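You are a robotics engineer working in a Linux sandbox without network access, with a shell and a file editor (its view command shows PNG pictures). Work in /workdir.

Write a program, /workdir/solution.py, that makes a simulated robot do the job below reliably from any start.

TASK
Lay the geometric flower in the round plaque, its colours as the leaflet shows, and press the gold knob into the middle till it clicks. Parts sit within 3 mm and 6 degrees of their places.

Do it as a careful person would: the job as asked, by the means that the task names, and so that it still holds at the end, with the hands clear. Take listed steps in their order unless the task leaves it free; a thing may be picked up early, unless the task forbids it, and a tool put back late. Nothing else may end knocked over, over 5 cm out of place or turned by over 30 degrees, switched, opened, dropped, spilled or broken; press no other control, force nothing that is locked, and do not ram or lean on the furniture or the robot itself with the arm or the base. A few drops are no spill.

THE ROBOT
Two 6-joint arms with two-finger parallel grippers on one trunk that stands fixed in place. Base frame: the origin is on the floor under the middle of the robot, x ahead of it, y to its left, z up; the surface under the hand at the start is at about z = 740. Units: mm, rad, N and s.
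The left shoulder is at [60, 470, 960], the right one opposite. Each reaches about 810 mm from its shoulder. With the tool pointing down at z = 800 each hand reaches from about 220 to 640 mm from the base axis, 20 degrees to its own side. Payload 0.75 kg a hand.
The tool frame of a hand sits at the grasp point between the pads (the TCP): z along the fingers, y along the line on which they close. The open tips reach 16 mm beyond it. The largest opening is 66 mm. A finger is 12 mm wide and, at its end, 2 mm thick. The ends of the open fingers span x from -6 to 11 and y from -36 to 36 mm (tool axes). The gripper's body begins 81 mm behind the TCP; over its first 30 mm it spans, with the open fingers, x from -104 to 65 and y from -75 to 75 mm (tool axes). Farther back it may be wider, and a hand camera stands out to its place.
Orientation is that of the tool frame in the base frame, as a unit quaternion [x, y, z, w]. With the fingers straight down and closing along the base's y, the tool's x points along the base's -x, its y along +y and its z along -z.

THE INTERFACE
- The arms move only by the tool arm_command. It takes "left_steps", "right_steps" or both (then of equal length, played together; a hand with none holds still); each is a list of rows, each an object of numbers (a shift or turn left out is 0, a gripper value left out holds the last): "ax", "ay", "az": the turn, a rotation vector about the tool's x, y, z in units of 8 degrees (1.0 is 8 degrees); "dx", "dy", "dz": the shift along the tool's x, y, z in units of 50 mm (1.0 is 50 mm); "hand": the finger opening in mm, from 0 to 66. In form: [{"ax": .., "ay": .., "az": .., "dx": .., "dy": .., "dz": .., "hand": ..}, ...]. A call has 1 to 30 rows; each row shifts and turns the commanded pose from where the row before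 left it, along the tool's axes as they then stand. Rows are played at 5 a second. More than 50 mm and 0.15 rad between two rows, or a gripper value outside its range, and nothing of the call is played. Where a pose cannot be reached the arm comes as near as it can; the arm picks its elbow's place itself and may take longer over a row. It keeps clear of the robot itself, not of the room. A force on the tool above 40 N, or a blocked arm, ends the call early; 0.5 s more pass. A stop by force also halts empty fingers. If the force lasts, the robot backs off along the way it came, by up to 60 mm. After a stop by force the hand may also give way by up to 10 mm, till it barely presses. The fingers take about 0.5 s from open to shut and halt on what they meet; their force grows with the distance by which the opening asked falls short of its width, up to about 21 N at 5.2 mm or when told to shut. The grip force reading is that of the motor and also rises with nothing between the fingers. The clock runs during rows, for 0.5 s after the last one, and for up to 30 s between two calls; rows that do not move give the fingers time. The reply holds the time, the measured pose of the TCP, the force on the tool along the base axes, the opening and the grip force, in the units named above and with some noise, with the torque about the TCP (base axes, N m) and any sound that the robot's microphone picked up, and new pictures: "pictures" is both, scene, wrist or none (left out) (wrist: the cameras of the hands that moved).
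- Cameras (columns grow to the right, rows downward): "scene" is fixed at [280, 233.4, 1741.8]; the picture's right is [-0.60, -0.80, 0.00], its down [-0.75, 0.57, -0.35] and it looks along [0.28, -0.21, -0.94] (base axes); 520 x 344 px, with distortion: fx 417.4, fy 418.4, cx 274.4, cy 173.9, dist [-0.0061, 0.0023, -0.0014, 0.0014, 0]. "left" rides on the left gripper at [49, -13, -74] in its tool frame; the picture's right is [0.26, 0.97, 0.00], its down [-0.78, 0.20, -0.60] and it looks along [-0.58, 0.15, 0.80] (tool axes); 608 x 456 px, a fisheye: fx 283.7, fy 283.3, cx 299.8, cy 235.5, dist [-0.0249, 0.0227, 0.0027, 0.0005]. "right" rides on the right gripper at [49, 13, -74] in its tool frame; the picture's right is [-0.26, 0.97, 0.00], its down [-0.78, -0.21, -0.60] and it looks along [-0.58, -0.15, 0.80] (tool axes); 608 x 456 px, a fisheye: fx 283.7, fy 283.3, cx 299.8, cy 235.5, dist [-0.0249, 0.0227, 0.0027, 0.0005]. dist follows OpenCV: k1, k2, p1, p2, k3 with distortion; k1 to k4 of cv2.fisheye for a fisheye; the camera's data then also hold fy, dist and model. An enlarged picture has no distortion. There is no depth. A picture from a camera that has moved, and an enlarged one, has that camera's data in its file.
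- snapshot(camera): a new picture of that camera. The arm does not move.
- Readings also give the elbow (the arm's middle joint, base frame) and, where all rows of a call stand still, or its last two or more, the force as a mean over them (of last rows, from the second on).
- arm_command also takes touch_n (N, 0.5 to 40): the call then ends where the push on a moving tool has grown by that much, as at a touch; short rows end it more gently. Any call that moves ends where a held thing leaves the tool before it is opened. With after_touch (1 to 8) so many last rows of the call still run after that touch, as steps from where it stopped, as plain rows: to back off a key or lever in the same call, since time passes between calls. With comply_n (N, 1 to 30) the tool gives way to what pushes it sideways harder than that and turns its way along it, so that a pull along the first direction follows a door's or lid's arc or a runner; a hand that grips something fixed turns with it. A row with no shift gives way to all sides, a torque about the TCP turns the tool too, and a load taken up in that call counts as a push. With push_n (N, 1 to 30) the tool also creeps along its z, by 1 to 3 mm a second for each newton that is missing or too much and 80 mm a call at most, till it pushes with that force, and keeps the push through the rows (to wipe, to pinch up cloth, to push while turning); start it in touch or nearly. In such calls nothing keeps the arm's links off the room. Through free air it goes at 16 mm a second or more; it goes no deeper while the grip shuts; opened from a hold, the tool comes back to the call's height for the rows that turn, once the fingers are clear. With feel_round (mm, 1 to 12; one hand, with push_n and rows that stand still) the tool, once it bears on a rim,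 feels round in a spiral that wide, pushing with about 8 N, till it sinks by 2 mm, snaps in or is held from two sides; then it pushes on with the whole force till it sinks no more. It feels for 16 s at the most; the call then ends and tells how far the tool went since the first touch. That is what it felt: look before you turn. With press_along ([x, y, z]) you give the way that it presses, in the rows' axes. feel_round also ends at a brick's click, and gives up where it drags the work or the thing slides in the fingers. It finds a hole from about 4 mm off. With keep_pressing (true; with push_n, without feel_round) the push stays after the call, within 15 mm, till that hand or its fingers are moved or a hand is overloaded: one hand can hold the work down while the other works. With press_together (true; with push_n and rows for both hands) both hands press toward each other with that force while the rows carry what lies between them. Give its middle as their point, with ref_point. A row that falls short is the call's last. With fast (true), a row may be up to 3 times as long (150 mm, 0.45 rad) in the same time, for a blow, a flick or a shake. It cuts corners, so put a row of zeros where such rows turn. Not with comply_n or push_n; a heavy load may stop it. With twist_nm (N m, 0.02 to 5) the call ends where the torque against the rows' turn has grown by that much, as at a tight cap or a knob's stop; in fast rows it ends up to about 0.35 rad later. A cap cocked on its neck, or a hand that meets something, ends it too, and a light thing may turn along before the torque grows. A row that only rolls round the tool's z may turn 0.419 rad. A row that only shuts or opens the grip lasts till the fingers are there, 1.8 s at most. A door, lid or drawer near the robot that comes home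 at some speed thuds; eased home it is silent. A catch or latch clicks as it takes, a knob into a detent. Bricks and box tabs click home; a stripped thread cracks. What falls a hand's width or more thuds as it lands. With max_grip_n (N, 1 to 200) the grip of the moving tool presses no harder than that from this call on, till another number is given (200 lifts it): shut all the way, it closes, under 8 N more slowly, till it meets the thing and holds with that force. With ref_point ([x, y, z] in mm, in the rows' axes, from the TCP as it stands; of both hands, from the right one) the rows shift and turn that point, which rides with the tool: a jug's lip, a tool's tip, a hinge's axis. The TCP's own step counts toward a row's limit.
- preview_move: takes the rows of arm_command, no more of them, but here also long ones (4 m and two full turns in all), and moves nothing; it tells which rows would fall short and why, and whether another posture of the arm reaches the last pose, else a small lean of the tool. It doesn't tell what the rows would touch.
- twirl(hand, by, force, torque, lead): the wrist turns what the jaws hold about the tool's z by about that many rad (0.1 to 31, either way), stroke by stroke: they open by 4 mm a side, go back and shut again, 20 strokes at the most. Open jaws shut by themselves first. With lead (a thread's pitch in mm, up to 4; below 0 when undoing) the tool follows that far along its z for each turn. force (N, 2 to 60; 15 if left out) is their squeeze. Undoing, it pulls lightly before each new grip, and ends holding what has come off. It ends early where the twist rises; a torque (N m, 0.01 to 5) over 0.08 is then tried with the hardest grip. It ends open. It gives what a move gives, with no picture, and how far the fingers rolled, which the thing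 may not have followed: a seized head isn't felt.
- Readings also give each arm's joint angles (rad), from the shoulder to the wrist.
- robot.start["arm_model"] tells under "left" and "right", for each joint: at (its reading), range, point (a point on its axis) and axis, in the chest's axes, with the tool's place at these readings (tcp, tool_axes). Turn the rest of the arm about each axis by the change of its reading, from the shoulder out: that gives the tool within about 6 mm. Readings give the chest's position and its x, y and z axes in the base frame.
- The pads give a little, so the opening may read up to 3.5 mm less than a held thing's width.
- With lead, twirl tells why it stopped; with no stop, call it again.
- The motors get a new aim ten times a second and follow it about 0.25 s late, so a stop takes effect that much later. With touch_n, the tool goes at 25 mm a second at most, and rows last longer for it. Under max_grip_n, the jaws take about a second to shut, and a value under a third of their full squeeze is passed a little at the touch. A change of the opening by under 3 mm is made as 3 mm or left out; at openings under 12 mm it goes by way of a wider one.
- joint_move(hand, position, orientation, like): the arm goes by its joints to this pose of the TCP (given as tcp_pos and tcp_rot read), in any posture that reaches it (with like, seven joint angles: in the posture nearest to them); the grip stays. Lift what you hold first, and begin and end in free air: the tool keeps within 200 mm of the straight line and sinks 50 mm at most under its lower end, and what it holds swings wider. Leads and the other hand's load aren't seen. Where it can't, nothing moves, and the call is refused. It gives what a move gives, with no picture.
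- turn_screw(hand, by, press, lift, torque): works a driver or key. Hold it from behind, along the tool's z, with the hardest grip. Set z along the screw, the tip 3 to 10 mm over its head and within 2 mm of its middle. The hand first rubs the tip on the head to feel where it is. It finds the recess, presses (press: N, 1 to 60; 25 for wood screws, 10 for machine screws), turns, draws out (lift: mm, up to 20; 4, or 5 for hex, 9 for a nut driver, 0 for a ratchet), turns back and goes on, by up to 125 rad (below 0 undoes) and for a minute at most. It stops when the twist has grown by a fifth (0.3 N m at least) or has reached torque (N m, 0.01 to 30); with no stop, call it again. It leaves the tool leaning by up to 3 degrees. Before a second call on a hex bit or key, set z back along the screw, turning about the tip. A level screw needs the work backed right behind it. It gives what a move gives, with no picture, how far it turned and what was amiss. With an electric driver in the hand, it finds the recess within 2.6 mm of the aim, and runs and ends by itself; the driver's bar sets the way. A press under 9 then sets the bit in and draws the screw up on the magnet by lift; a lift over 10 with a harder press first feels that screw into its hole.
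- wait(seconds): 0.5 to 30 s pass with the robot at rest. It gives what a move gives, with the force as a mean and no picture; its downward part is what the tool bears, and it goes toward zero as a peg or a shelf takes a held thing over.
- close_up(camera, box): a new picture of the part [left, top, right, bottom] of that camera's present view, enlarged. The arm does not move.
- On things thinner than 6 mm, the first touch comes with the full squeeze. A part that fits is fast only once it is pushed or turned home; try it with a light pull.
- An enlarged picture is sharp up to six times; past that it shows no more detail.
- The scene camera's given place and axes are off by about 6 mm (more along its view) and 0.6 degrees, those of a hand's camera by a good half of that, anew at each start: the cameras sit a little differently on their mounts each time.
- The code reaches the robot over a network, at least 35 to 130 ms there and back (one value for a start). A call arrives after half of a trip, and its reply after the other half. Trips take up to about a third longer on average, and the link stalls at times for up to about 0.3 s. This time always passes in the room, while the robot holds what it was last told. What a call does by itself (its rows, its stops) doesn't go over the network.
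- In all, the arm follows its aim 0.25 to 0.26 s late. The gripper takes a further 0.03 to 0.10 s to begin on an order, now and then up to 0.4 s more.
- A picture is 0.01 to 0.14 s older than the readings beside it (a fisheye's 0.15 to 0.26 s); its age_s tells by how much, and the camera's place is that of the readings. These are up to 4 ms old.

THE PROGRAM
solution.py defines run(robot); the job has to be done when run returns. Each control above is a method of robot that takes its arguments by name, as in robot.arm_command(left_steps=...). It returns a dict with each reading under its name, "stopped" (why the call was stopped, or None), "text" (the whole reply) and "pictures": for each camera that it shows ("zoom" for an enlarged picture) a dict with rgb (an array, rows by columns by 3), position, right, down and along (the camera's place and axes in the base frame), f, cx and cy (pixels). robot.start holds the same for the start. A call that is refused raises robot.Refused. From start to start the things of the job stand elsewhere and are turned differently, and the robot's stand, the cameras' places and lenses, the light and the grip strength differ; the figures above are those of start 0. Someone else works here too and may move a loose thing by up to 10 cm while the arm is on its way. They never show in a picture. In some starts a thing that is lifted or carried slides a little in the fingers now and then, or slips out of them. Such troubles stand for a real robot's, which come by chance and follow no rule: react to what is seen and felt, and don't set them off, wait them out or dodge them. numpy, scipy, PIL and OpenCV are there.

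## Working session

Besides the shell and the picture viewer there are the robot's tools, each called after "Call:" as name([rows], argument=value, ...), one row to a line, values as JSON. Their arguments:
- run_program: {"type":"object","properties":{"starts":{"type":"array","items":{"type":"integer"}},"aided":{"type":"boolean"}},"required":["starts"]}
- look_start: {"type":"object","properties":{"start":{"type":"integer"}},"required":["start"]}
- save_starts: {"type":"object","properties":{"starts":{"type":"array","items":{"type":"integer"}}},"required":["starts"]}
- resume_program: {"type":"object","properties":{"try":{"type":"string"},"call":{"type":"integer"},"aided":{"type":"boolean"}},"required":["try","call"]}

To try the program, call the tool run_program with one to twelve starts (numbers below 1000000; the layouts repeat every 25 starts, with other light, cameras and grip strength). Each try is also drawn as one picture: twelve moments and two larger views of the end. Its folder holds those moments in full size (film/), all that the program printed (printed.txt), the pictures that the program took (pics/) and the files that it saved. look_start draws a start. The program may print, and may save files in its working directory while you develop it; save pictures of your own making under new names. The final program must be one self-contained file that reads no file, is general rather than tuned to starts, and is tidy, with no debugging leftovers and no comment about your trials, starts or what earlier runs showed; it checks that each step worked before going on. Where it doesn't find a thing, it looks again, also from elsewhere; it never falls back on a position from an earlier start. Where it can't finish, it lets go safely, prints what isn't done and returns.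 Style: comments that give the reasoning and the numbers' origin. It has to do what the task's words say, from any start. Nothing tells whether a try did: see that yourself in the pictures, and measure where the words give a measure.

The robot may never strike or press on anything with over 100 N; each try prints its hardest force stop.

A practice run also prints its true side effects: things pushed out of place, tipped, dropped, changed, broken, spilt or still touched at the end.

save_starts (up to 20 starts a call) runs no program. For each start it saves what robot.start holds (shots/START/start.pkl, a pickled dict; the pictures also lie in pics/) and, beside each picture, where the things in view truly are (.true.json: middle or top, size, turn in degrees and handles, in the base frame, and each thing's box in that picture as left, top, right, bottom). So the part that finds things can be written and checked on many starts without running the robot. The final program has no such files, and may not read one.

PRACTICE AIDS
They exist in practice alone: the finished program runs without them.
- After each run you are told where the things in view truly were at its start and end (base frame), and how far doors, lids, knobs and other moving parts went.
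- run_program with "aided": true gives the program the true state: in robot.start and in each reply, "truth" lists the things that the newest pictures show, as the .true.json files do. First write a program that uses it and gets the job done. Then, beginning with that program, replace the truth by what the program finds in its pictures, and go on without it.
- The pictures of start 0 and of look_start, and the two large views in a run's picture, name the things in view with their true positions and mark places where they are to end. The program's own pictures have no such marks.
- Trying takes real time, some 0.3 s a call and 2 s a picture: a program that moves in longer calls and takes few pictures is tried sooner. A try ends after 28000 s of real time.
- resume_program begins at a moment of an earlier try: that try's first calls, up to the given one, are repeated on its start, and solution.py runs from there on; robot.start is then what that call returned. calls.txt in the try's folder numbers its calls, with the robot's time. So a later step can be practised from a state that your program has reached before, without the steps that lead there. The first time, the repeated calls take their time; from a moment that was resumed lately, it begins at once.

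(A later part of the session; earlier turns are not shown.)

View /workdir/runs/067_start176/film.png

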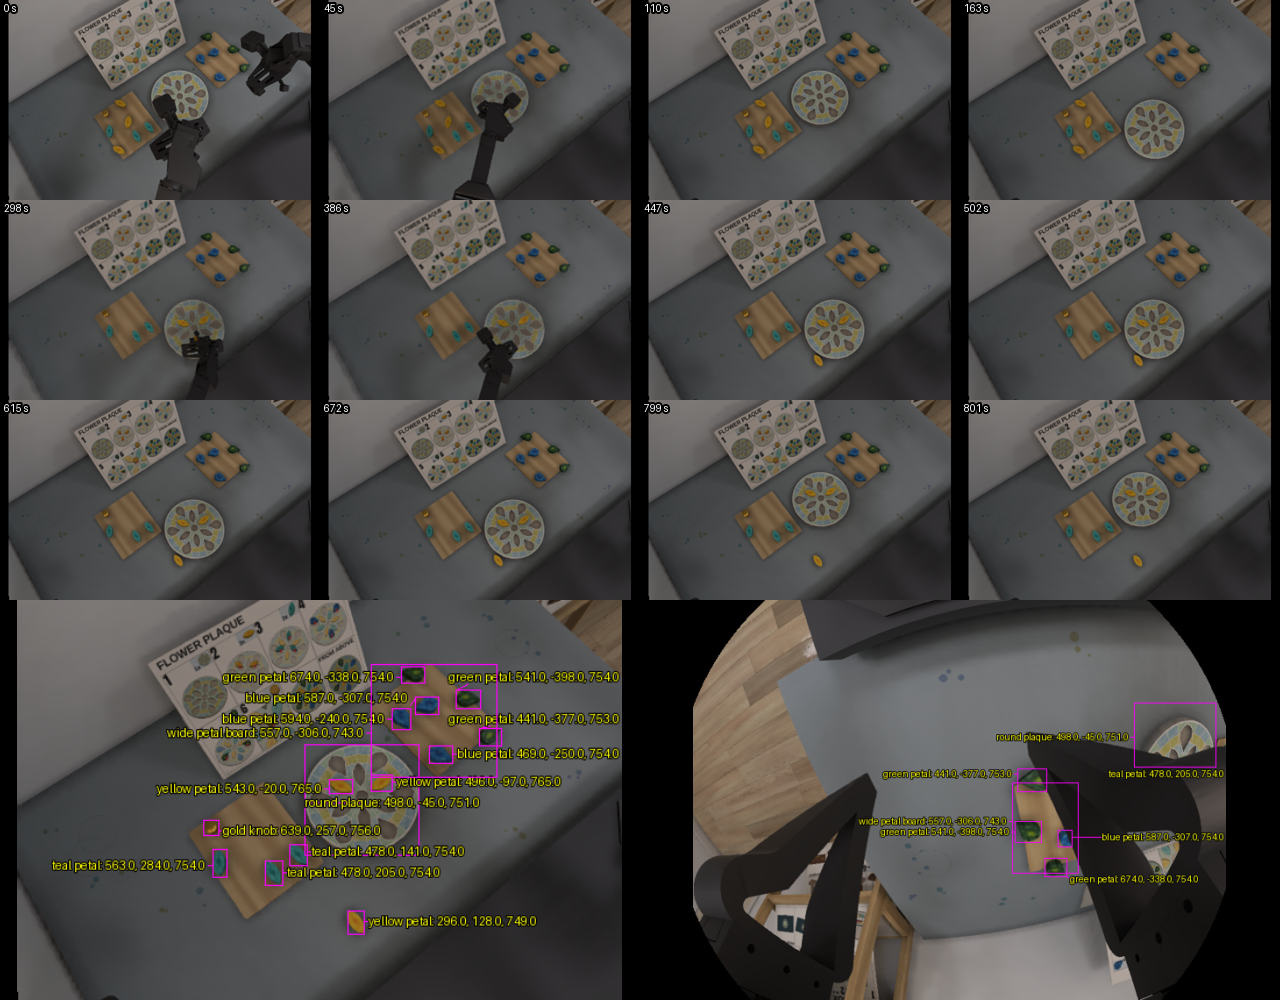

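```bash
cd /workdir; ls runs/067_start176/pics | wc -l; awk '{printf "%s:%s:%s ", $1,$2,substr($4,1,5)} END{print ""}' runs/067_start176/calls.txt | cut -c1-9000; ls runs/067_start176/pics | tr '\n' ' ' | sed 's/\.json//g; s/\.png//g' | tr ' ' '\n' | uniq | tr '\n' ' '
```

```text
370
1:1.0:arm_c 2:2.1:arm_c 3:5.0:arm_c 4:5.8:joint 5:8.5:arm_c 6:9.4:joint 7:9.6:snaps 8:10.0:close 9:10.2:snaps 10:10.4:close 11:10.9:close 12:11.3:close 13:11.7:close 14:14.4:arm_c 15:16.9:arm_c 16:17.0:snaps 17:19.8:arm_c 18:20.0:snaps 19:25.9:arm_c 20:26.1:snaps 21:31.1:arm_c 22:31.3:snaps 23:36.4:arm_c 24:36.7:snaps 25:40.8:arm_c 26:41.0:snaps 27:45.0:arm_c 28:45.2:snaps 29:49.0:arm_c 30:50.4:arm_c 31:51.9:arm_c 32:53.4:arm_c 33:53.5:snaps 34:55.1:arm_c 35:59.0:arm_c 36:59.9:joint 37:60.1:snaps 38:60.4:close 39:62.8:arm_c 40:65.0:arm_c 41:65.2:snaps 42:67.7:arm_c 43:67.9:snaps 44:73.8:arm_c 45:73.9:snaps 46:79.1:arm_c 47:79.2:snaps 48:84.4:arm_c 49:84.5:snaps 50:88.7:arm_c 51:88.8:snaps 52:92.6:arm_c 53:92.7:snaps 54:95.5:arm_c 55:97.0:arm_c 56:98.5:arm_c 57:99.9:arm_c 58:101.4:arm_c 59:102.8:arm_c 60:103.0:snaps 61:104.3:arm_c 62:108.1:arm_c 63:109.0:joint 64:109.2:snaps 65:109.6:close 66:109.8:snaps 67:110.2:close 68:110.4:snaps 69:110.6:close 70:111.1:close 71:111.5:close 72:114.1:arm_c 73:118.4:arm_c 74:120.7:arm_c 75:125.0:arm_c 76:126.9:arm_c 77:127.0:snaps 78:128.7:arm_c 79:131.0:arm_c 80:132.9:arm_c 81:133.0:snaps 82:134.8:arm_c 83:137.1:arm_c 84:138.7:arm_c 85:140.4:arm_c 86:142.1:arm_c 87:143.7:arm_c 88:145.4:arm_c 89:147.1:arm_c 90:148.7:arm_c 91:150.4:arm_c 92:152.1:arm_c 93:153.5:arm_c 94:157.6:arm_c 95:158.5:joint 96:162.4:arm_c 97:163.3:joint 98:163.4:snaps 99:163.8:close 100:164.2:snaps 101:164.3:close 102:164.8:close 103:165.2:close 104:167.8:arm_c 105:170.0:arm_c 106:170.2:snaps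 107:173.8:arm_c 108:175.4:arm_c 109:175.6:snaps 110:177.5:arm_c 111:179.4:arm_c 112:182.2:arm_c 113:183.4:arm_c 114:185.7:arm_c 115:190.8:arm_c 116:190.9:close 117:191.2:snaps 118:193.1:arm_c 119:193.3:close 120:193.5:snaps 121:195.0:arm_c 122:196.9:arm_c 123:198.8:arm_c 124:200.6:arm_c 125:202.3:arm_c 126:203.8:arm_c 127:204.8:arm_c 128:206.7:arm_c 129:211.0:arm_c 130:211.2:snaps 131:214.6:arm_c 132:214.8:snaps 133:216.8:arm_c 134:218.7:arm_c 135:218.8:snaps 136:220.6:arm_c 137:222.5:arm_c 138:225.2:arm_c 139:226.3:arm_c 140:228.6:arm_c 141:232.2:arm_c 142:232.4:close 143:232.6:snaps 144:234.3:arm_c 145:236.0:arm_c 146:236.1:close 147:236.4:snaps 148:238.3:arm_c 149:240.2:arm_c 150:241.9:arm_c 151:243.6:arm_c 152:245.0:arm_c 153:246.3:arm_c 154:248.4:arm_c 155:252.5:arm_c 156:252.6:snaps 157:255.8:arm_c 158:256.0:snaps 159:262.1:arm_c 160:263.8:arm_c 161:264.0:snaps 162:265.7:arm_c 163:267.6:arm_c 164:270.6:arm_c 165:271.6:arm_c 166:273.7:arm_c 167:277.2:arm_c 168:277.4:close 169:277.8:snaps 170:279.8:arm_c 171:280.0:close 172:280.2:snaps 173:282.1:arm_c 174:283.8:arm_c 175:285.9:arm_c 176:287.7:arm_c 177:289.4:arm_c 178:291.1:arm_c 179:292.8:arm_c 180:293.0:close 181:293.2:snaps 182:295.1:arm_c 183:295.3:close 184:295.6:snaps 185:297.5:arm_c 186:299.2:arm_c 187:301.2:arm_c 188:303.7:arm_c 189:305.4:arm_c 190:307.1:arm_c 191:308.8:arm_c 192:308.9:close 193:309.2:snaps 194:310.5:arm_c 195:311.9:arm_c 196:314.0:arm_c 197:315.5:arm_c 198:316.8:arm_c 199:323.3:arm_c 200:324.2:joint 201:324.3:snaps 202:324.7:close 203:324.9:snaps 204:325.1:close 205:325.6:close 206:326.0:close 207:328.5:arm_c 208:332.6:arm_c 209:332.7:snaps 210:334.2:arm_c 211:339.5:arm_c 212:340.4:joint 213:342.6:arm_c 214:345.1:arm_c 215:345.2:snaps 216:347.1:arm_c 217:350.1:arm_c 218:352.0:arm_c 219:352.1:snaps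 220:354.1:arm_c 221:356.0:arm_c 222:357.3:arm_c 223:358.7:arm_c 224:359.8:arm_c 225:361.9:arm_c 226:364.9:arm_c 227:365.8:joint 228:366.0:snaps 229:366.4:close 230:366.6:snaps 231:366.8:close 232:367.3:close 233:367.7:close 234:370.4:arm_c 235:372.9:arm_c 236:373.1:snaps 237:376.4:arm_c 238:378.4:arm_c 239:378.5:snaps 240:380.2:arm_c 241:382.1:arm_c 242:383.6:arm_c 243:385.1:arm_c 244:386.4:arm_c 245:388.4:arm_c 246:391.5:arm_c 247:392.4:joint 248:392.5:snaps 249:392.9:close 250:393.1:snaps 251:393.3:close 252:393.8:close 253:394.2:close 254:396.8:arm_c 255:399.0:arm_c 256:399.2:snaps 257:402.0:arm_c 258:402.2:snaps 259:404.3:arm_c 260:404.5:snaps 261:406.9:arm_c 262:407.8:joint 263:410.0:arm_c 264:412.5:arm_c 265:412.7:snaps 266:415.5:arm_c 267:415.6:snaps 268:417.8:arm_c 269:417.9:snaps 270:420.5:arm_c 271:421.4:joint 272:423.6:arm_c 273:426.1:arm_c 274:426.3:snaps 275:429.7:arm_c 276:431.6:arm_c 277:431.7:snaps 278:433.7:arm_c 279:435.5:arm_c 280:437.2:arm_c 281:438.7:arm_c 282:440.0:arm_c 283:442.1:arm_c 284:445.1:arm_c 285:446.0:joint 286:446.1:snaps 287:446.5:close 288:446.8:snaps 289:446.9:close 290:447.5:close 291:447.9:close 292:450.4:arm_c 293:452.6:arm_c 294:452.8:snaps 295:455.6:arm_c 296:455.8:snaps 297:457.9:arm_c 298:458.1:snaps 299:460.4:arm_c 300:461.3:joint 301:463.6:arm_c 302:466.1:arm_c 303:466.3:snaps 304:469.1:arm_c 305:469.2:snaps 306:471.4:arm_c 307:471.5:snaps 308:473.9:arm_c 309:474.8:joint 310:477.0:arm_c 311:479.5:arm_c 312:479.6:snaps 313:483.1:arm_c 314:484.9:arm_c 315:485.1:snaps 316:486.9:arm_c 317:488.7:arm_c 318:490.4:arm_c 319:491.4:arm_c 320:492.9:arm_c 321:494.1:arm_c 322:496.2:arm_c 323:497.7:arm_c 324:500.8:arm_c 325:501.7:joint 326:501.8:snaps 327:502.2:close 328:502.4:snaps 329:502.6:close 330:503.1:close 331:503.8:close 332:506.3:arm_c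 333:508.5:arm_c 334:508.7:snaps 335:511.5:arm_c 336:511.7:snaps 337:513.8:arm_c 338:514.0:snaps 339:516.5:arm_c 340:517.4:joint 341:519.7:arm_c 342:522.1:arm_c 343:522.3:snaps 344:525.1:arm_c 345:525.3:snaps 346:527.4:arm_c 347:527.5:snaps 348:529.9:arm_c 349:530.8:joint 350:533.1:arm_c 351:535.6:arm_c 352:535.7:snaps 353:539.1:arm_c 354:540.9:arm_c 355:541.1:snaps 356:542.9:arm_c 357:544.7:arm_c 358:546.4:arm_c 359:547.7:arm_c 360:549.2:arm_c 361:550.4:arm_c 362:552.5:arm_c 363:554.0:arm_c 364:557.1:arm_c 365:557.9:joint 366:558.1:snaps 367:558.5:close 368:558.7:snaps 369:558.9:close 370:559.4:close 371:559.8:close 372:562.3:arm_c 373:564.6:arm_c 374:564.8:snaps 375:567.6:arm_c 376:567.8:snaps 377:569.9:arm_c 378:570.0:snaps 379:572.4:arm_c 380:573.4:joint 381:575.6:arm_c 382:578.1:arm_c 383:578.2:snaps 384:581.0:arm_c 385:581.2:snaps 386:583.3:arm_c 387:583.5:snaps 388:585.9:arm_c 389:586.7:joint 390:589.0:arm_c 391:591.5:arm_c 392:591.6:snaps 393:595.1:arm_c 394:596.9:arm_c 395:597.1:snaps 396:598.9:arm_c 397:600.8:arm_c 398:602.5:arm_c 399:603.6:arm_c 400:605.6:arm_c 401:606.9:arm_c 402:609.0:arm_c 403:610.4:arm_c 404:613.5:arm_c 405:614.4:joint 406:614.6:snaps 407:615.0:close 408:615.2:snaps 409:615.4:close 410:615.9:close 411:616.3:close 412:618.8:arm_c 413:621.0:arm_c 414:621.3:snaps 415:624.1:arm_c 416:624.3:snaps 417:626.4:arm_c 418:626.6:snaps 419:628.9:arm_c 420:629.8:joint 421:632.1:arm_c 422:634.5:arm_c 423:634.7:snaps 424:637.5:arm_c 425:637.7:snaps 426:639.8:arm_c 427:640.0:snaps 428:642.3:arm_c 429:643.2:joint 430:645.6:arm_c 431:648.1:arm_c 432:648.2:snaps 433:651.6:arm_c 434:653.5:arm_c 435:653.7:snaps 436:655.3:arm_c 437:657.1:arm_c 438:658.6:arm_c 439:660.1:arm_c 440:661.1:arm_c 441:662.5:arm_c 442:663.6:arm_c 443:665.7:arm_c 444:667.2:arm_c 445:670.2:arm_c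 446:671.1:joint 447:671.3:snaps 448:671.7:close 449:671.9:snaps 450:672.1:close 451:672.6:close 452:673.0:close 453:675.5:arm_c 454:677.8:arm_c 455:678.0:snaps 456:680.8:arm_c 457:680.9:snaps 458:683.1:arm_c 459:683.2:snaps 460:685.6:arm_c 461:686.4:joint 462:688.7:arm_c 463:691.2:arm_c 464:691.4:snaps 465:694.2:arm_c 466:694.4:snaps 467:696.5:arm_c 468:696.6:snaps 469:699.0:arm_c 470:699.9:joint 471:702.2:arm_c 472:704.7:arm_c 473:704.8:snaps 474:708.2:arm_c 475:710.1:arm_c 476:710.3:snaps 477:712.1:arm_c 478:713.9:arm_c 479:715.4:arm_c 480:716.9:arm_c 481:718.0:arm_c 482:720.0:arm_c 483:721.2:arm_c 484:723.3:arm_c 485:724.7:arm_c 486:727.8:arm_c 487:728.7:joint 488:728.9:snaps 489:729.2:close 490:729.5:snaps 491:729.6:close 492:730.1:close 493:730.5:close 494:733.0:arm_c 495:735.7:arm_c 496:738.0:arm_c 497:740.8:arm_c 498:742.7:arm_c 499:742.9:snaps 500:744.6:arm_c 501:747.1:arm_c 502:749.0:arm_c 503:749.1:snaps 504:750.9:arm_c 505:753.3:arm_c 506:755.0:arm_c 507:756.7:arm_c 508:758.4:arm_c 509:760.0:arm_c 510:761.7:arm_c 511:763.4:arm_c 512:765.0:arm_c 513:766.7:arm_c 514:768.4:arm_c 515:770.0:arm_c 516:771.7:arm_c 517:773.4:arm_c 518:775.1:arm_c 519:776.8:arm_c 520:778.5:arm_c 521:780.2:arm_c 522:781.6:arm_c 523:783.1:arm_c 524:784.6:arm_c 525:786.1:arm_c 526:787.5:arm_c 527:789.0:arm_c 528:790.5:arm_c 529:794.0:arm_c 530:794.8:joint 531:798.1:arm_c 532:799.0:joint 533:799.2:snaps 534:799.5:close 535:799.7:snaps 536:799.9:close 537:800.4:close 538:800.9:close 
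000_left 000_right 000_scene 008_scene 009_zoom 010_scene 011_zoom 012_zoom 013_zoom 014_zoom 018_left 020_left 023_left 026_left 029_left 031_left 034_left 040_left 045_scene 046_zoom 049_right 052_right 055_right 058_right 061_right 063_right 066_right 074_right 079_scene 080_zoom 081_scene 082_zoom 083_scene 084_zoom 085_zoom 086_zoom 094_left 099_right 119_scene 120_zoom 121_scene 122_zoom 123_zoom 124_zoom 127_left 131_left 139_zoom 140_left 143_zoom 144_left 155_left 158_left 161_left 169_zoom 170_left 173_zoom 174_left 185_left 187_left 190_left 198_zoom 199_left 201_zoom 202_left 211_zoom 212_left 214_zoom 215_left 224_zoom 225_left 234_scene 235_zoom 236_scene 237_zoom 238_zoom 239_zoom 242_left 249_left 253_left 263_scene 264_zoom 265_scene 266_zoom 267_zoom 268_zoom 271_left 274_left 284_scene 285_zoom 286_scene 287_zoom 288_zoom 289_zoom 292_left 294_left 296_left 301_right 304_right 306_right 311_left 314_left 324_scene 325_zoom 326_scene 327_zoom 328_zoom 329_zoom 332_left 334_left 336_left 341_right 343_right 346_right 351_left 354_left 366_scene 367_zoom 368_scene 369_zoom 370_zoom 371_zoom 374_left 376_left 378_left 383_right 385_right 387_right 393_left 396_left 408_scene 409_zoom 410_scene 411_zoom 412_zoom 413_zoom 416_left 418_left 420_left 425_right 427_right 429_right 435_left 438_left 449_scene 450_zoom 451_scene 452_zoom 453_zoom 454_zoom 457_left 459_left 461_left 466_right 468_right 470_right 476_left 479_left 491_scene 492_zoom 493_scene 494_zoom 495_zoom 496_zoom 499_left 501_left 503_left 508_right 510_right 512_right 517_left 521_left 533_scene 534_zoom 535_scene 536_zoom 537_zoom 538_zoom 544_left 548_right 579_scene 580_zoom 581_scene 582_zoom 583_zoom 584_zoom 
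```

```bash
cd /workdir/dev; wc -l src/*; cat src/50_arm.py
```

```text
   144 src/10_geom.py
    51 src/20_shapes.py
   173 src/30_plaque.py
   319 src/40_parts.py
   314 src/50_arm.py
    72 src/55_calib.py
    87 src/60_scene.py
    47 src/62_leaflet.py
   155 src/65_grasp.py
   236 src/70_job.py
   157 src/75_slide.py
   344 src/80_lay.py
   111 src/90_run.py
  2210 total
# ---------------------------------------------------------------- The arms

class Trouble(Exception):
    """A step did not go as planned."""


# A fit to a picture that shows something quite different can end in a numeric error; that is one more failed look.
FAULTS = (Trouble, ArithmeticError, LookupError, ValueError, cv2.error)


class Link:
    """The robot's controls, with an ear on every reply."""

    def __init__(self, robot):
        self.robot, self.start, self.clicks = robot, robot.start, 0

    def call(self, control, **arguments):
        try:
            reply = getattr(self.robot, control)(**arguments)
        except self.robot.Refused as refusal:
            raise Trouble(f"the robot refused a call: {refusal}") from refusal
        self.clicks += len(re.findall(r"heard:.*(?:snap|click)", reply["text"]))
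        return reply

    def picture(self, camera, box, white):
        if box is None:
            return Picture(self.call("snapshot", camera=camera)["pictures"][camera], white)
        return Picture(self.call("close_up", camera=camera, box=[int(v) for v in box])["pictures"]["zoom"], white)


POINTING_DOWN = np.diag([-1.0, 1.0, -1.0])
FINGERTIP = np.array([0.0, 0.0, 16.0])
# Outer points of the hand in the tool's frame, from its data: the fingers' rails, the camera, the box opposite
# to it, and the wrist.
GRIPPER_BODY = np.array([(x, y * side, z) for side in (-1, 1) for x, y, z in (
    (25, 75, -81), (-25, 75, -81), (65, 25, -74), (-104, 30, -100), (40, 40, -160), (-40, 40, -160))])
# The robot does not let its hands into this corner before its own stand.
STAND_FRONT, STAND_TOP = 172.0, 875.0
# N mm per rad of each joint. At the tool they make 2.3 N/mm upward, 1 N/mm outward and only 0.3 N/mm sideways.
STIFFNESS = 1e3 * np.array([80, 330, 300, 30, 115, 30])
NO_FORCE = np.zeros(3)


def tip_corners(opening):
    """The corners of the fingers' ends in the tool's frame, from its data. A leaning hand touches with one of them."""
    return FINGERTIP + [(x, side * (opening / 2 + 2), 0) for x in (-6, 11) for side in (-1, 1)]


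def tool_axes(yaw, fingers=-EZ):
    """Tool orientation with the fingers along a vector and the camera looking toward yaw."""
    return swing(-EZ, fingers) @ turn(EZ * yaw) @ POINTING_DOWN


def tool_yaw(R):
    return heading(-(swing(R[:, 2], -EZ) @ R)[:, 0])


class Arm:
    """One arm, with three poses of its tool: the aim that it was sent, the reading, and the true pose.

    The reading differs from the aim by the joints' sag and friction, which steer makes up for. The true pose
    differs from the reading by errors: six joint offsets and a shift, then the camera's turn and shift on its mount.
    """

    def __init__(self, link, side):
        self.link, self.side = link, side
        start = link.start
        model = start["arm_model"][side]
        points = np.array(model["point"])
        self.shoulder = points[1] + start["chest position"]
        self.sign = np.sign(self.shoulder[1])
        self.upper, self.fore, self.hand = np.linalg.norm(np.diff([*points[[1, 3, 5]], model["tcp"]], axis=0), axis=1)
        upper_arm = unit(points[3] - points[1])
        self.lowest_elbow = math.asin(upper_arm[2]) - (model["range"][1][1] - model["at"][1])
        self.errors = np.zeros(15)
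        self.white = self.load = None
        self.take(start)
        # slack tells, from -1 to 1, where in its band of friction each joint stands.
        self.aim, self.slack, self.sag = self.read, np.zeros(6), np.zeros(6)
        self.mount = self.read.inv() @ Picture(start["pictures"][side]).pose

    def take(self, reply):
        self.read = Pose(Rotation.from_quat(reply[self.side + "_tcp_rot"]).as_matrix(), reply[self.side + "_tcp_pos"])
        self.width = reply[self.side + "_width"]
        self.force = np.array(reply[self.side + "_contact_force"])
        self.angles = reply[self.side + "_joint angles"]

    def wrist(self, pose):
        return pose.p - self.hand * pose.R[:, 2]

    def stretch(self, pose):
        return np.linalg.norm(self.wrist(pose) - self.shoulder)

    def bearing(self, point):
        return heading(np.asarray(point)[:2] - self.shoulder[:2])

    def roll(self, pose):
        return wrap(tool_yaw(pose.R) - self.bearing(self.wrist(pose)))

    def joints(self, pose):
        """A point and the direction of each joint's axis, with the elbow up."""
        wrist = self.wrist(pose)
        span = self.stretch(pose)
        out = (wrist - self.shoulder) / span
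        across = unit(np.cross(EZ, out))
        along = min((span ** 2 + self.upper ** 2 - self.fore ** 2) / (2 * span), self.upper - 1)
        elbow = self.shoulder + along * out + math.sqrt(self.upper ** 2 - along ** 2) * np.cross(out, across)
        forearm, fingers = unit(wrist - elbow), pose.R[:, 2]
        return [(self.shoulder, EZ), (self.shoulder, across), (elbow, across),
                (wrist, forearm), (wrist, unit(np.cross(forearm, fingers))), (wrist, fingers)]

    def reaches(self, pose, margin):
        """Whether the joints can bring the tool to this true pose; margin is an angle left to their stops."""
        read = self.reading(pose)
        if self.stretch(read) > self.upper + self.fore - 8 - 200 * margin or abs(self.roll(read)) > 2.9 - 3 * margin:
            return False
        body = read(GRIPPER_BODY)
        if ((body[:, 0] < STAND_FRONT) & (body[:, 2] < STAND_TOP)).any():
            return False
        _, (_, across), (elbow, _), (_, forearm), (_, wrist_axis), (_, fingers) = self.joints(read)
        bend = math.atan2(np.cross(forearm, fingers) @ across, forearm @ fingers)
        spin = heading(wrist_axis @ read.R[:, [1, 0]])
        # With the fingers in line with the forearm, two of the wrist's joints fall together.
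        if not 0.2 + margin < bend < 2.0 or abs(spin) > 3.0 - 3 * margin:
            return False
        return math.asin((elbow[2] - self.shoulder[2]) / self.upper) > self.lowest_elbow + 0.01 + margin

    def reaching(self, point, yaw, margin, least=0.0):
        """A tool pose at this point that leans outward no more than it has to; yaw None looks outward."""
        out = self.bearing(point)
        for lean in np.arange(least, 0.8, 0.035):
            fingers = math.sin(lean) * level(out) - math.cos(lean) * EZ
            pose = Pose(tool_axes(out if yaw is None else yaw, fingers), point)
            if self.reaches(pose, margin):
                return pose
        raise Trouble(f"a place is beyond the {self.side} arm's reach")

    def short_of(self, point):
        """The point, drawn in to where a leaning hand can still turn freely to look."""
        return point - level(self.bearing(point)) * max(0, apart(point, self.shoulder) - 705)

    def tips_at(self, point, yaw, margin):
        """The same, with the fingertips at the point."""
        pose = self.reaching(point + EZ * FINGERTIP[2], yaw, margin + 0.01)
        return pose.shifted(point - pose(FINGERTIP))

    def jacobian(self, read):
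        return np.array([np.r_[np.cross(axis, read.p - point), axis] for point, axis in self.joints(read)]).T

    def joint_changes(self, start, end):
        """How far each joint turns from a pose to one nearby."""
        return np.linalg.solve(self.jacobian(start), np.r_[end.p - start.p, turn_vector(end.R @ start.R.T)])

    def bent(self, read, angles):
        """The pose after each joint has turned by a small angle."""
        fix = Pose()
        for (point, axis), angle in zip(self.joints(read), angles):
            R = turn(axis * angle)
            fix = fix @ Pose(R, point - R @ point)
        return fix @ read

    def dead_band(self, read):
        """How far each joint trails its aim by friction; at the shoulder this grows with the arm's leverage."""
        return np.array([0.002, 2.8e-5 * apart(read.p, self.shoulder), 0.005, 0.002, 0.002, 0.002])

    def true(self, read, errors=None):
        errors = self.errors if errors is None else errors
        return self.bent(read, errors[:6]).shifted(errors[6:9])

    def reading(self, pose):
        read = pose
        for _ in range(3):
            read = read @ self.true(read).inv() @ pose
        return read

    def camera_mount(self, errors):
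        return Pose(turn(errors[9:12]) @ self.mount.R, self.mount.p + errors[12:15])

    @property
    def pose(self):
        return self.true(self.read)

    @property
    def lag(self):
        return self.read.p - self.aim.p

    def route(self, start, end, step):
        """Poses on a straight line; the roll is blended against the arm's plane, so never through its stop."""
        roll = self.roll(start)
        rolled = self.roll(end) - roll
        lean = turn_vector(swing(start.R[:, 2], end.R[:, 2]))
        swung = wrap(self.bearing(self.wrist(end)) - self.bearing(self.wrist(start))) + rolled
        count = math.ceil(max(1, np.linalg.norm(end.p - start.p) / step, math.hypot(swung, *lean) / 0.115))
        poses = []
        for s in np.arange(1, count + 1) / count:
            p, fingers = start.p + s * (end.p - start.p), turn(s * lean) @ start.R[:, 2]
            poses.append(Pose(tool_axes(self.bearing(p - self.hand * fingers) + roll + s * rolled, fingers), p))
        return poses

    def rows(self, aims):
        """Rows of arm_command that lead through these aims, one a row unless that passes 50 mm or 0.15 rad."""
        rows, last = [], self.aim
        for aim in aims:
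            step = last.inv() @ aim
            spin = turn_vector(step.R)
            parts = math.ceil(max(1, np.linalg.norm(spin) / 0.145, np.linalg.norm(step.p) / 48))
            for k in range(parts):
                values = np.r_[turn(-spin * k / parts) @ step.p / 50, np.degrees(spin) / 8] / parts
                rows.append(dict(zip(("dx", "dy", "dz", "ax", "ay", "az"), map(float, values))))
            last = aim
        return rows

    def move(self, pose, step=35, grip=None, rest=0):
        """Send the aim to a pose, for moves in free air where a centimetre does not matter."""
        play({self: self.route(self.aim, self.reading(pose), step)}, grip, rest)
        if rest:
            self.learn_sag(1)

    def steer(self, *poses, force=None, step=8, grip=None):
        """Bring the tool itself, not just its aim, through these poses; force is what it shall push with there.

        The force comes from the joints' own give, so the tool moves on by force / stiffness if nothing holds it.
        """
        reads, aims, slack = [self.read], [], self.slack
        for pose in poses:
            reads += self.route(reads[-1], self.reading(pose), step)
        for last, read in zip(reads, reads[1:]):
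            # A joint that has to turn by more than a milliradian is dragged to the far side of its band.
            slack = np.clip(slack - self.joint_changes(last, read) / 0.001, -1, 1)
            bend = 0 if force is None else self.jacobian(read)[:3].T @ force / STIFFNESS
            aims.append(self.bent(read, bend - self.sag - slack * self.dead_band(read)))
        play({self: aims}, grip, rest=3)
        keep('steer', side=self.side, goal=reads[-1], start=reads[0], read=self.read, aim=self.aim, force=force, stretch=self.stretch(reads[-1]), F=self.force)
        if force is None:
            self.learn_sag(0.6)

    def reset_aim(self, aim):
        """Set the aim to a known pose nearby, in free air, with a move by the joints.

        Rows only add to the aim, and what a row falls short by, told or not, would stay in it for good.
        """
        note('RESET', self.side, f1(self.lag))
        self.take(self.link.call("joint_move", hand=self.side, position=aim.p.tolist(), like=list(self.angles),
                                 orientation=Rotation.from_matrix(aim.R).as_quat().tolist()))
        self.aim, self.sag = aim, np.zeros(6)
        note('reset', self.side, f1(self.lag))

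    def learn_sag(self, weight):
        """In free air, what friction does not explain of the lag is sag; 0.05 rad is more than any payload makes."""
        sag = self.joint_changes(self.aim, self.read) - self.slack * self.dead_band(self.read)
        self.sag += weight * (sag / max(1, abs(sag).max() / 0.05) - self.sag)

    @property
    def adrift(self):
        """Whether the sag stays near that limit: the aim is then not where it is taken to be."""
        return abs(self.sag).max() > 0.04

    def feel_down(self, most):
        """After a move downward, go on down till the hand stops following; False if it met nothing.

        The arm gives by 1 mm for 2.3 N, so steps of 4 mm end with a push of 6 to 15 N.
        A hand that is held back with less than 4 N only sticks in its joints' friction.
        """
        for _ in range(math.ceil(most / 4)):
            height = self.read.p[2]
            play({self: [self.aim.shifted(-4 * EZ)]}, rest=3)
            note('feel', f1(height - self.read.p[2]), f1(self.force))
            if height - self.read.p[2] < 1.5 and self.force[2] > 4:
                return True
        return False

    def set_grip(self, width):
        play({self: []}, min(66, width), rest=2)

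    def clasp(self):
        """Shut the fingers with 5 N, then with full force: at once, that would shoot away a part that they miss."""
        for force in (5, 200):
            play({self: []}, 0, rest=2, max_grip_n=force)

    def look(self, box=None):
        """A picture of the hand's camera; its pose is the true one as far as it is known."""
        picture = self.link.picture(self.side, box, self.white)
        picture.read = picture.pose @ self.mount.inv()
        picture.tool = self.true(picture.read)
        picture.pose = picture.tool @ self.camera_mount(self.errors)
        return picture


def play(moves, grip=None, rest=0, may_retreat=True, **options):
    """Send one arm or both through their aims; rest rows of standing still let them catch up."""
    rows = {arm: arm.rows(aims) for arm, aims in moves.items()}
    count = max(map(len, rows.values())) + rest
    for arm_rows in rows.values():
        arm_rows += [{"dx": 0.0} for _ in range(count - len(arm_rows))]
        if grip is not None:
            arm_rows[0]["hand"] = float(grip)
    link, lags = next(iter(moves)).link, {arm: arm.lag for arm in moves}
    for k in range(0, count, 30):
        reply = link.call("arm_command", **{arm.side + "_steps": rows[arm][k:k + 30] for arm in moves}, **options)
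        for arm in moves:
            arm.take(reply)
        if reply["stopped"] or "out of reach" in reply["text"]:
            # A stop sets the aim to where the hand is. A row that falls short leaves it about as far ahead as before.
            for arm in moves:
                arm.aim = arm.read if reply["stopped"] else arm.read.shifted(-lags[arm])
            if may_retreat and len(moves) == 1 and not reply["stopped"]:
                # At a joint's stop the least correction would fall short again, so the hand is drawn back off it.
                backward = {arm: [arm.aim @ Pose(p=-EZ * way) for way in (12, 24)] for arm in moves}
                play(backward, rest=2, may_retreat=False)
            raise Trouble(reply["stopped"] or "a hand fell short of its way")
    for arm, aims in moves.items():
        for aim in aims:
            arm.slack = np.clip(arm.slack - arm.joint_changes(arm.aim, aim) / arm.dead_band(aim), -1, 1)
            arm.aim = aim
```

```bash
cd /workdir/dev; cat src/70_job.py src/90_run.py
```

```text
# ---------------------------------------------------------------- What is known of the table

# At this height of the fingertips, a held part passes 13 mm over one that lies loose on the plaque.
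CARRY_Z = PLAQUE_Z + 38
# A hand can grasp up to 735 mm from its shoulder, and the view from above is some 15 mm off.
# What shows beyond that is print on the leaflet.
GRASP_REACH = 750


def raised(pose, z):
    """A tool pose moved straight up or down so that its fingertips are at this height."""
    return pose.shifted(EZ * (z - pose(FINGERTIP)[2]))


class Table:
    """The arms, the cameras, and what is known of the things on the table."""

    def __init__(self, robot):
        self.link = Link(robot)
        self.arms = self.left, self.right = Arm(self.link, "left"), Arm(self.link, "right")
        self.scene = SceneCamera(self.link)
        self.parked = {}  # arm: which of its parking poses it is in
        self.plaque = self.home = self.goal = None  # where the plaque is, was found, and is worked on
        self.pattern = []  # the kind of part that belongs in each pocket
        self.seated = set()  # the pockets in which the right part has been seen
        self.unsure = set()  # the pockets that a hand's camera has yet to look at
        self.clicks_before_knob = math.inf
        self.loose, self.wood = [], np.zeros((0, 2))
        self.missed = []  # places from which a part could not be taken
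        self.draws, self.drawn = 0, 0  # how often the plaque was to be drawn in, and was
        self.stale = True  # whether things may have moved since the last look from above

    @property
    def clicked(self):
        """Whether a click was heard since the knob came to its hole."""
        return self.link.clicks > self.clicks_before_knob

    def pocket(self, index):
        return self.plaque @ POCKETS[index][1]

    def open_pockets(self, kind):
        return [k for k, wanted in enumerate(self.pattern) if wanted is kind and k not in self.seated]

    def is_laid(self, pose):
        return any(apart(pose.p, self.pocket(k).p) < SAME_PLACE / 2 for k in self.seated)

    def known_parts(self):
        return self.loose + [(self.pattern[k].sunk, self.pocket(k)) for k in self.seated]

    def support(self, point):
        """Height of what a loose part lies on, to within 6 mm."""
        return PLAQUE_Z - 2 if apart(point, self.plaque.p) < PLAQUE_RADIUS else BOARD_Z

    def other(self, arm):
        return self.right if arm is self.left else self.left

    def nearest_arm(self, point):
        return min(self.arms, key=lambda arm: apart(point, arm.shoulder))

    def distance(self, point):
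        return apart(point, self.nearest_arm(point).shoulder)

    def lift(self, arm):
        if arm.pose(FINGERTIP)[2] < CARRY_Z - 4:
            arm.steer(raised(arm.pose, CARRY_Z), step=12)

    def let_go(self, arm):
        """Take the load off the arm, so that it doesn't spring aside, open a little, and rise."""
        if arm.pose(FINGERTIP)[2] < CARRY_Z - 4:
            arm.steer(arm.pose, force=NO_FORCE)
        if arm.width > 5:
            arm.set_grip(arm.width + 7)
        arm.load = None
        self.lift(arm)

    def park(self, arm, choice=0):
        if self.parked.get(arm) == choice:
            return
        self.lift(arm)
        home = parking_poses(arm, self.scene.whole.pose.p)[choice]
        # Never lower than the start on the way: beside the table there may be furniture.
        above = home.shifted(EZ * max(0, arm.aim.p[2] - home.p[2]))
        play({arm: arm.route(arm.aim, above, 45) + [home]}, grip=66, rest=2)
        self.parked[arm] = choice
        arm.reset_aim(home)

    def fold(self):
        for arm in self.arms:
            if arm not in self.parked:
                self.park(arm)

    def unpark(self, arm):
        """Come forward high over the table's edge, clear of the robot's stand."""
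        if self.parked.pop(arm, None) is not None:
            point = np.array([380, 0.6 * arm.shoulder[1], TABLE_Z + 200])
            arm.move(Pose(tool_axes(arm.bearing(point)), point), step=45, rest=2)

    def use(self, arm):
        """Clear the way for this arm. If its aim has drifted, parking puts that right first."""
        self.park(self.other(arm))
        if arm.adrift:
            note('ADRIFT', arm.side, f2(arm.sag))
            self.park(arm)
        self.unpark(arm)
        return arm

    def travel(self, arm, pose, grip=None):
        """Over everything on the table to a point above this pose."""
        self.lift(arm)
        arm.steer(raised(pose, max(pose(FINGERTIP)[2], CARRY_Z)), step=35, grip=grip)

    def lookouts(self):
        """Pictures from high above the table by the hands' cameras, for what the scene camera misses."""
        for arm in self.arms:
            for x, y in ((340, 110), (430, 330), (330, 290)):
                self.lift(self.use(arm))
                arm.move(arm.reaching(np.array([x, y * arm.sign, TABLE_Z + 210]), 0.0, 0.06), grip=66, rest=3)
                yield arm.look()

    def find_plaque(self):
        """The plaque and a picture of it: from above with the arms folded in several ways, else by a hand's camera."""
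        yaw = self.plaque.yaw if self.plaque else 0.0
        for choice in range(4):
            for arm in self.arms:
                self.park(arm, choice)
            found = self.scene.plaque(yaw, self.seated)
            if found:
                return found
        for picture in self.lookouts():
            middle = Pose.flat(np.mean(WORK_X), picture.pose.p[1], PLAQUE_Z, yaw)
            seen = see_plaque(picture, middle, (np.ptp(WORK_X) / 2,), self.seated)
            if seen:
                picture.pose = flattened(seen) @ seen.inv() @ picture.pose
                self.fold()
                if self.scene.white is None:
                    self.scene.white = grout_white(self.scene.look(), flattened(seen))
                return flattened(seen), picture
        raise Trouble("the plaque is not in sight")

    def survey(self):
        """Fold the arms away, find the plaque and the loose parts, and check the laid ones."""
        self.plaque, picture = self.find_plaque()
        self.wood, parts = self.scene.wood(self.plaque), self.scene.parts()
        # A folded arm may hide a pocket, so a laid part counts as gone only once a hand's camera misses it too.
        self.unsure |= {k for k in self.seated if not lies_in(picture, self.pattern[k], self.pocket(k))}
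        note('UNSURE', self.unsure)
        for k in sorted(self.unsure, key=lambda k: self.pocket(k).p[1]):
            self.check_pocket(self.nearest_arm(self.pocket(k).p), k)
        self.fold()
        self.loose = []
        self.add_loose(parts, self.scene.whole.pose.p)
        self.stale = False

    def holds(self, arm, index):
        """Whether a pocket has its part. A look slantwise and across its length shows an end left on the rim."""
        kind, place = self.pattern[index], self.pocket(index)
        if kind is KNOB and self.clicked:
            return True
        bearing = arm.bearing(place.p)
        yaw = bearing + wrap(place.yaw + math.pi / 2 - bearing, math.pi)
        above = arm.short_of(place.p - 45 * level(yaw) + EZ * (CARRY_Z - PLAQUE_Z))
        self.travel(self.use(arm), arm.tips_at(above, yaw, 0.03), 66)
        picture = arm.look()
        place = self.see_plaque(picture) @ POCKETS[index][1]
        # With one side on the hole's rim, the knob leans by 12 degrees or more.
        askew = kind.round and (place.inv() @ measure_part(picture, kind.sunk, place)[0]).tilt > 0.12
        note('askew', askew)
        return not askew and lies_in(picture, kind, place)

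    def check_pocket(self, arm, index):
        if self.holds(arm, index):
            self.seated.add(index)
        else:
            self.seated.discard(index)
        self.unsure.discard(index)

    def align(self):
        """The shift that both arms' errors share is the scene camera's own, and is put right there."""
        shift = np.r_[np.mean([arm.errors[6:8] for arm in self.arms], 0), 0]
        note('ALIGN', f1(shift))
        for arm in self.arms:
            arm.errors[6:9] -= shift
        self.scene.fix, self.stale = self.scene.fix.shifted(-shift), True

    def add_loose(self, parts, eye):
        """Note parts that were spotted as if on a board. On the plaque they are 15 mm higher, so nearer to the eye."""
        for kind, pose in parts:
            view = eye - pose(EZ * kind.height / 2)
            higher = pose.shifted(view * 15 / view[2])
            if apart(higher.p, self.plaque.p) < PLAQUE_RADIUS:
                pose = higher
            known = self.is_laid(pose) or any(apart(pose.p, other.p) < SAME_PLACE for _, other in self.loose)
            if not known and self.distance(pose.p) < GRASP_REACH:
                self.loose.append((kind, pose))

    def measure(self, picture, kind, rough):
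        """A petal on the plaque may have fallen into a pocket; what then shows of it fits clearly better."""
        pose, share = measure_part(picture, kind, rough)
        if not kind.round and self.support(rough.p) > BOARD_Z:
            upper, upper_share = measure_part(picture, kind.sunk, rough.shifted(EZ * POCKET_DEPTH))
            if upper_share > share + 0.1:
                return upper @ Pose(p=-EZ * POCKET_DEPTH), upper_share
        return pose, share

    def find(self, picture, kind, rough, reach):
        """The pose of a part that lies on its bottom within reach of a rough pose, by a hand's picture; or None.

        A right fit agrees on three quarters of the edge or more, a wrong one on less than half.
        """
        xs, ys = (rough.p[k] + np.array([-reach - 40, reach + 40]) for k in (0, 1))
        spotted = [pose for other, pose, _ in spot_parts(picture, kind.colour, xs, ys, self.support(rough.p))
                   if other is kind]
        best, most, enough = None, 0.55, 0.78 if kind.round else 0.87
        for pose in [rough] + sorted(spotted, key=lambda pose: apart(pose.p, rough.p)):
            # A fit that began far off may stop half way; a second one from there ends it.
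            for _ in range(1 if kind.round else 2):
                # A part that was found where it was expected is not given up for a clearer one beside it.
                limit = SAME_PLACE if best and most > 0.7 else reach
                if most < enough and apart(pose.p, rough.p) < min(reach, limit):
                    pose, share = self.measure(picture, kind, pose)
                    note('find', kind.name, f1(pose.p), f1(eul(pose)), f2(share))
                    # A free tilt lets a wrong fit match more edge, so it has to show more, unless it was seen before.
                    share -= 0.17 * (pose.tilt > 0.06 and (rough.inv() @ pose).tilt > min(0.1, pose.tilt / 2))
                    if share > most and pose.tilt < 0.6 and not self.is_laid(pose):
                        best, most = pose, share
        keep('find', pic=picture, name=kind.name, rough=rough, best=best, share=most)
        return best

    def see_plaque(self, picture):
        """The plaque as this hand's picture has it. Used as it is, it cancels what is left of the arm's errors."""
        plaque = see_plaque(picture, self.plaque, (0, 25), self.seated)
        if plaque is None:
            keep('noplaque', pic=picture, plaque=self.plaque, seated=list(self.seated))
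            raise Trouble("the plaque is not where it was seen")
        self.plaque = flattened(plaque)
        return plaque
# ---------------------------------------------------------------- The job

def free_hands(table):
    """Lay down what a hand still holds, and bring the fingers clear of the work."""
    for arm in table.arms:
        if is_holding(arm):
            put_down(table, arm, arm)
        elif arm not in table.parked:
            table.let_go(arm)


def persist(table, tries, step, *arguments):
    """Repeat a step till it says that it is done. After any trouble, free the hands and look afresh."""
    troubles = 0
    for _ in range(tries):
        try:
            if table.stale:
                free_hands(table)
                table.survey()
            if step(table, *arguments):
                return
            troubles = 0
        except FAULTS as trouble:
            print("Looking again:", trouble)
            note('TROUBLE', trouble, '' if isinstance(trouble, Trouble) else __import__('traceback').format_exc())
            troubles, table.stale = troubles + 1, True
            if troubles >= min(tries, 10):  # by then each part of a kind has been tried three times
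                raise
    raise Trouble("a step did not come to its end")


def read_leaflet(table):
    """Learn which colour belongs in which pocket. The plaque looks the same after a sixth of a turn."""
    y = table.plaque.p[1]

    def pictures():
        yield table.scene.look(leaflet_plane(y)([(up, across, 0) for up in PAGE_X for across in PAGE_Y]))
        yield table.scene.look()
        yield from table.lookouts()

    for picture in pictures():
        flower = read_flower(picture, y)
        if flower:
            yaw, table.pattern = flower
            table.plaque = nearest_turn(table.plaque, yaw)
            return True
    raise Trouble("the leaflet cannot be read")


def calibrate_arm(table, arm):
    """A plaque that was moved meanwhile would pass for an error of the arm, so it is looked for once more."""
    calibrate(table.use(arm), table.plaque)
    if apart(table.find_plaque()[0].p, table.plaque.p) > 6:
        raise Trouble("the plaque has been moved")
    return True


def lay_next(table, kinds):
    """Lay one more part, in the leaflet's order: the inner ring, the outer one, the knob. True when none is left."""
    kind = next((kind for kind in kinds if table.open_pockets(kind)), None)
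    if kind is None:
        return True
    if draw_in(table):
        lay(table, kind)
    return False


def fill_in(table):
    """Check all pockets from above, and lay what is missing or has come out."""
    table.stale = True
    persist(table, 14, lay_next, KINDS)


def make_flower(table):
    persist(table, 4, read_leaflet)
    for arm in table.arms:
        persist(table, 4, calibrate_arm, arm)
    table.align()
    persist(table, 45, lay_next, PETALS)  # each part may take three rounds or so
    fill_in(table)  # the knob
    fill_in(table)  # a petal that the knob has pushed out on its way in
    persist(table, 4, press_knob)
    fill_in(table)


def put_back(table):
    table.stale = True
    persist(table, 5, push_back)


def withdraw(table):
    """Whatever went before, the hands end empty and folded away."""
    free_hands(table)
    table.fold()


def run(robot):
    table = Table(robot)
    for stage, failure in ((make_flower, "Giving up"), (put_back, "The plaque is not back in its place"),
                           (withdraw, "The hands may not be clear")):
        try:
            stage(table)
        except FAULTS as trouble:
            print(f"{failure}: {trouble}")
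    missing = [kind.name for kind in KINDS for _ in table.open_pockets(kind)]
    if missing or not table.pattern:
        print("Not laid:", ", ".join(missing) or "all parts")
    if not table.clicked:
        print("The knob has not clicked.")
    elif not missing:
        print("The flower is laid and the knob has clicked.")
```

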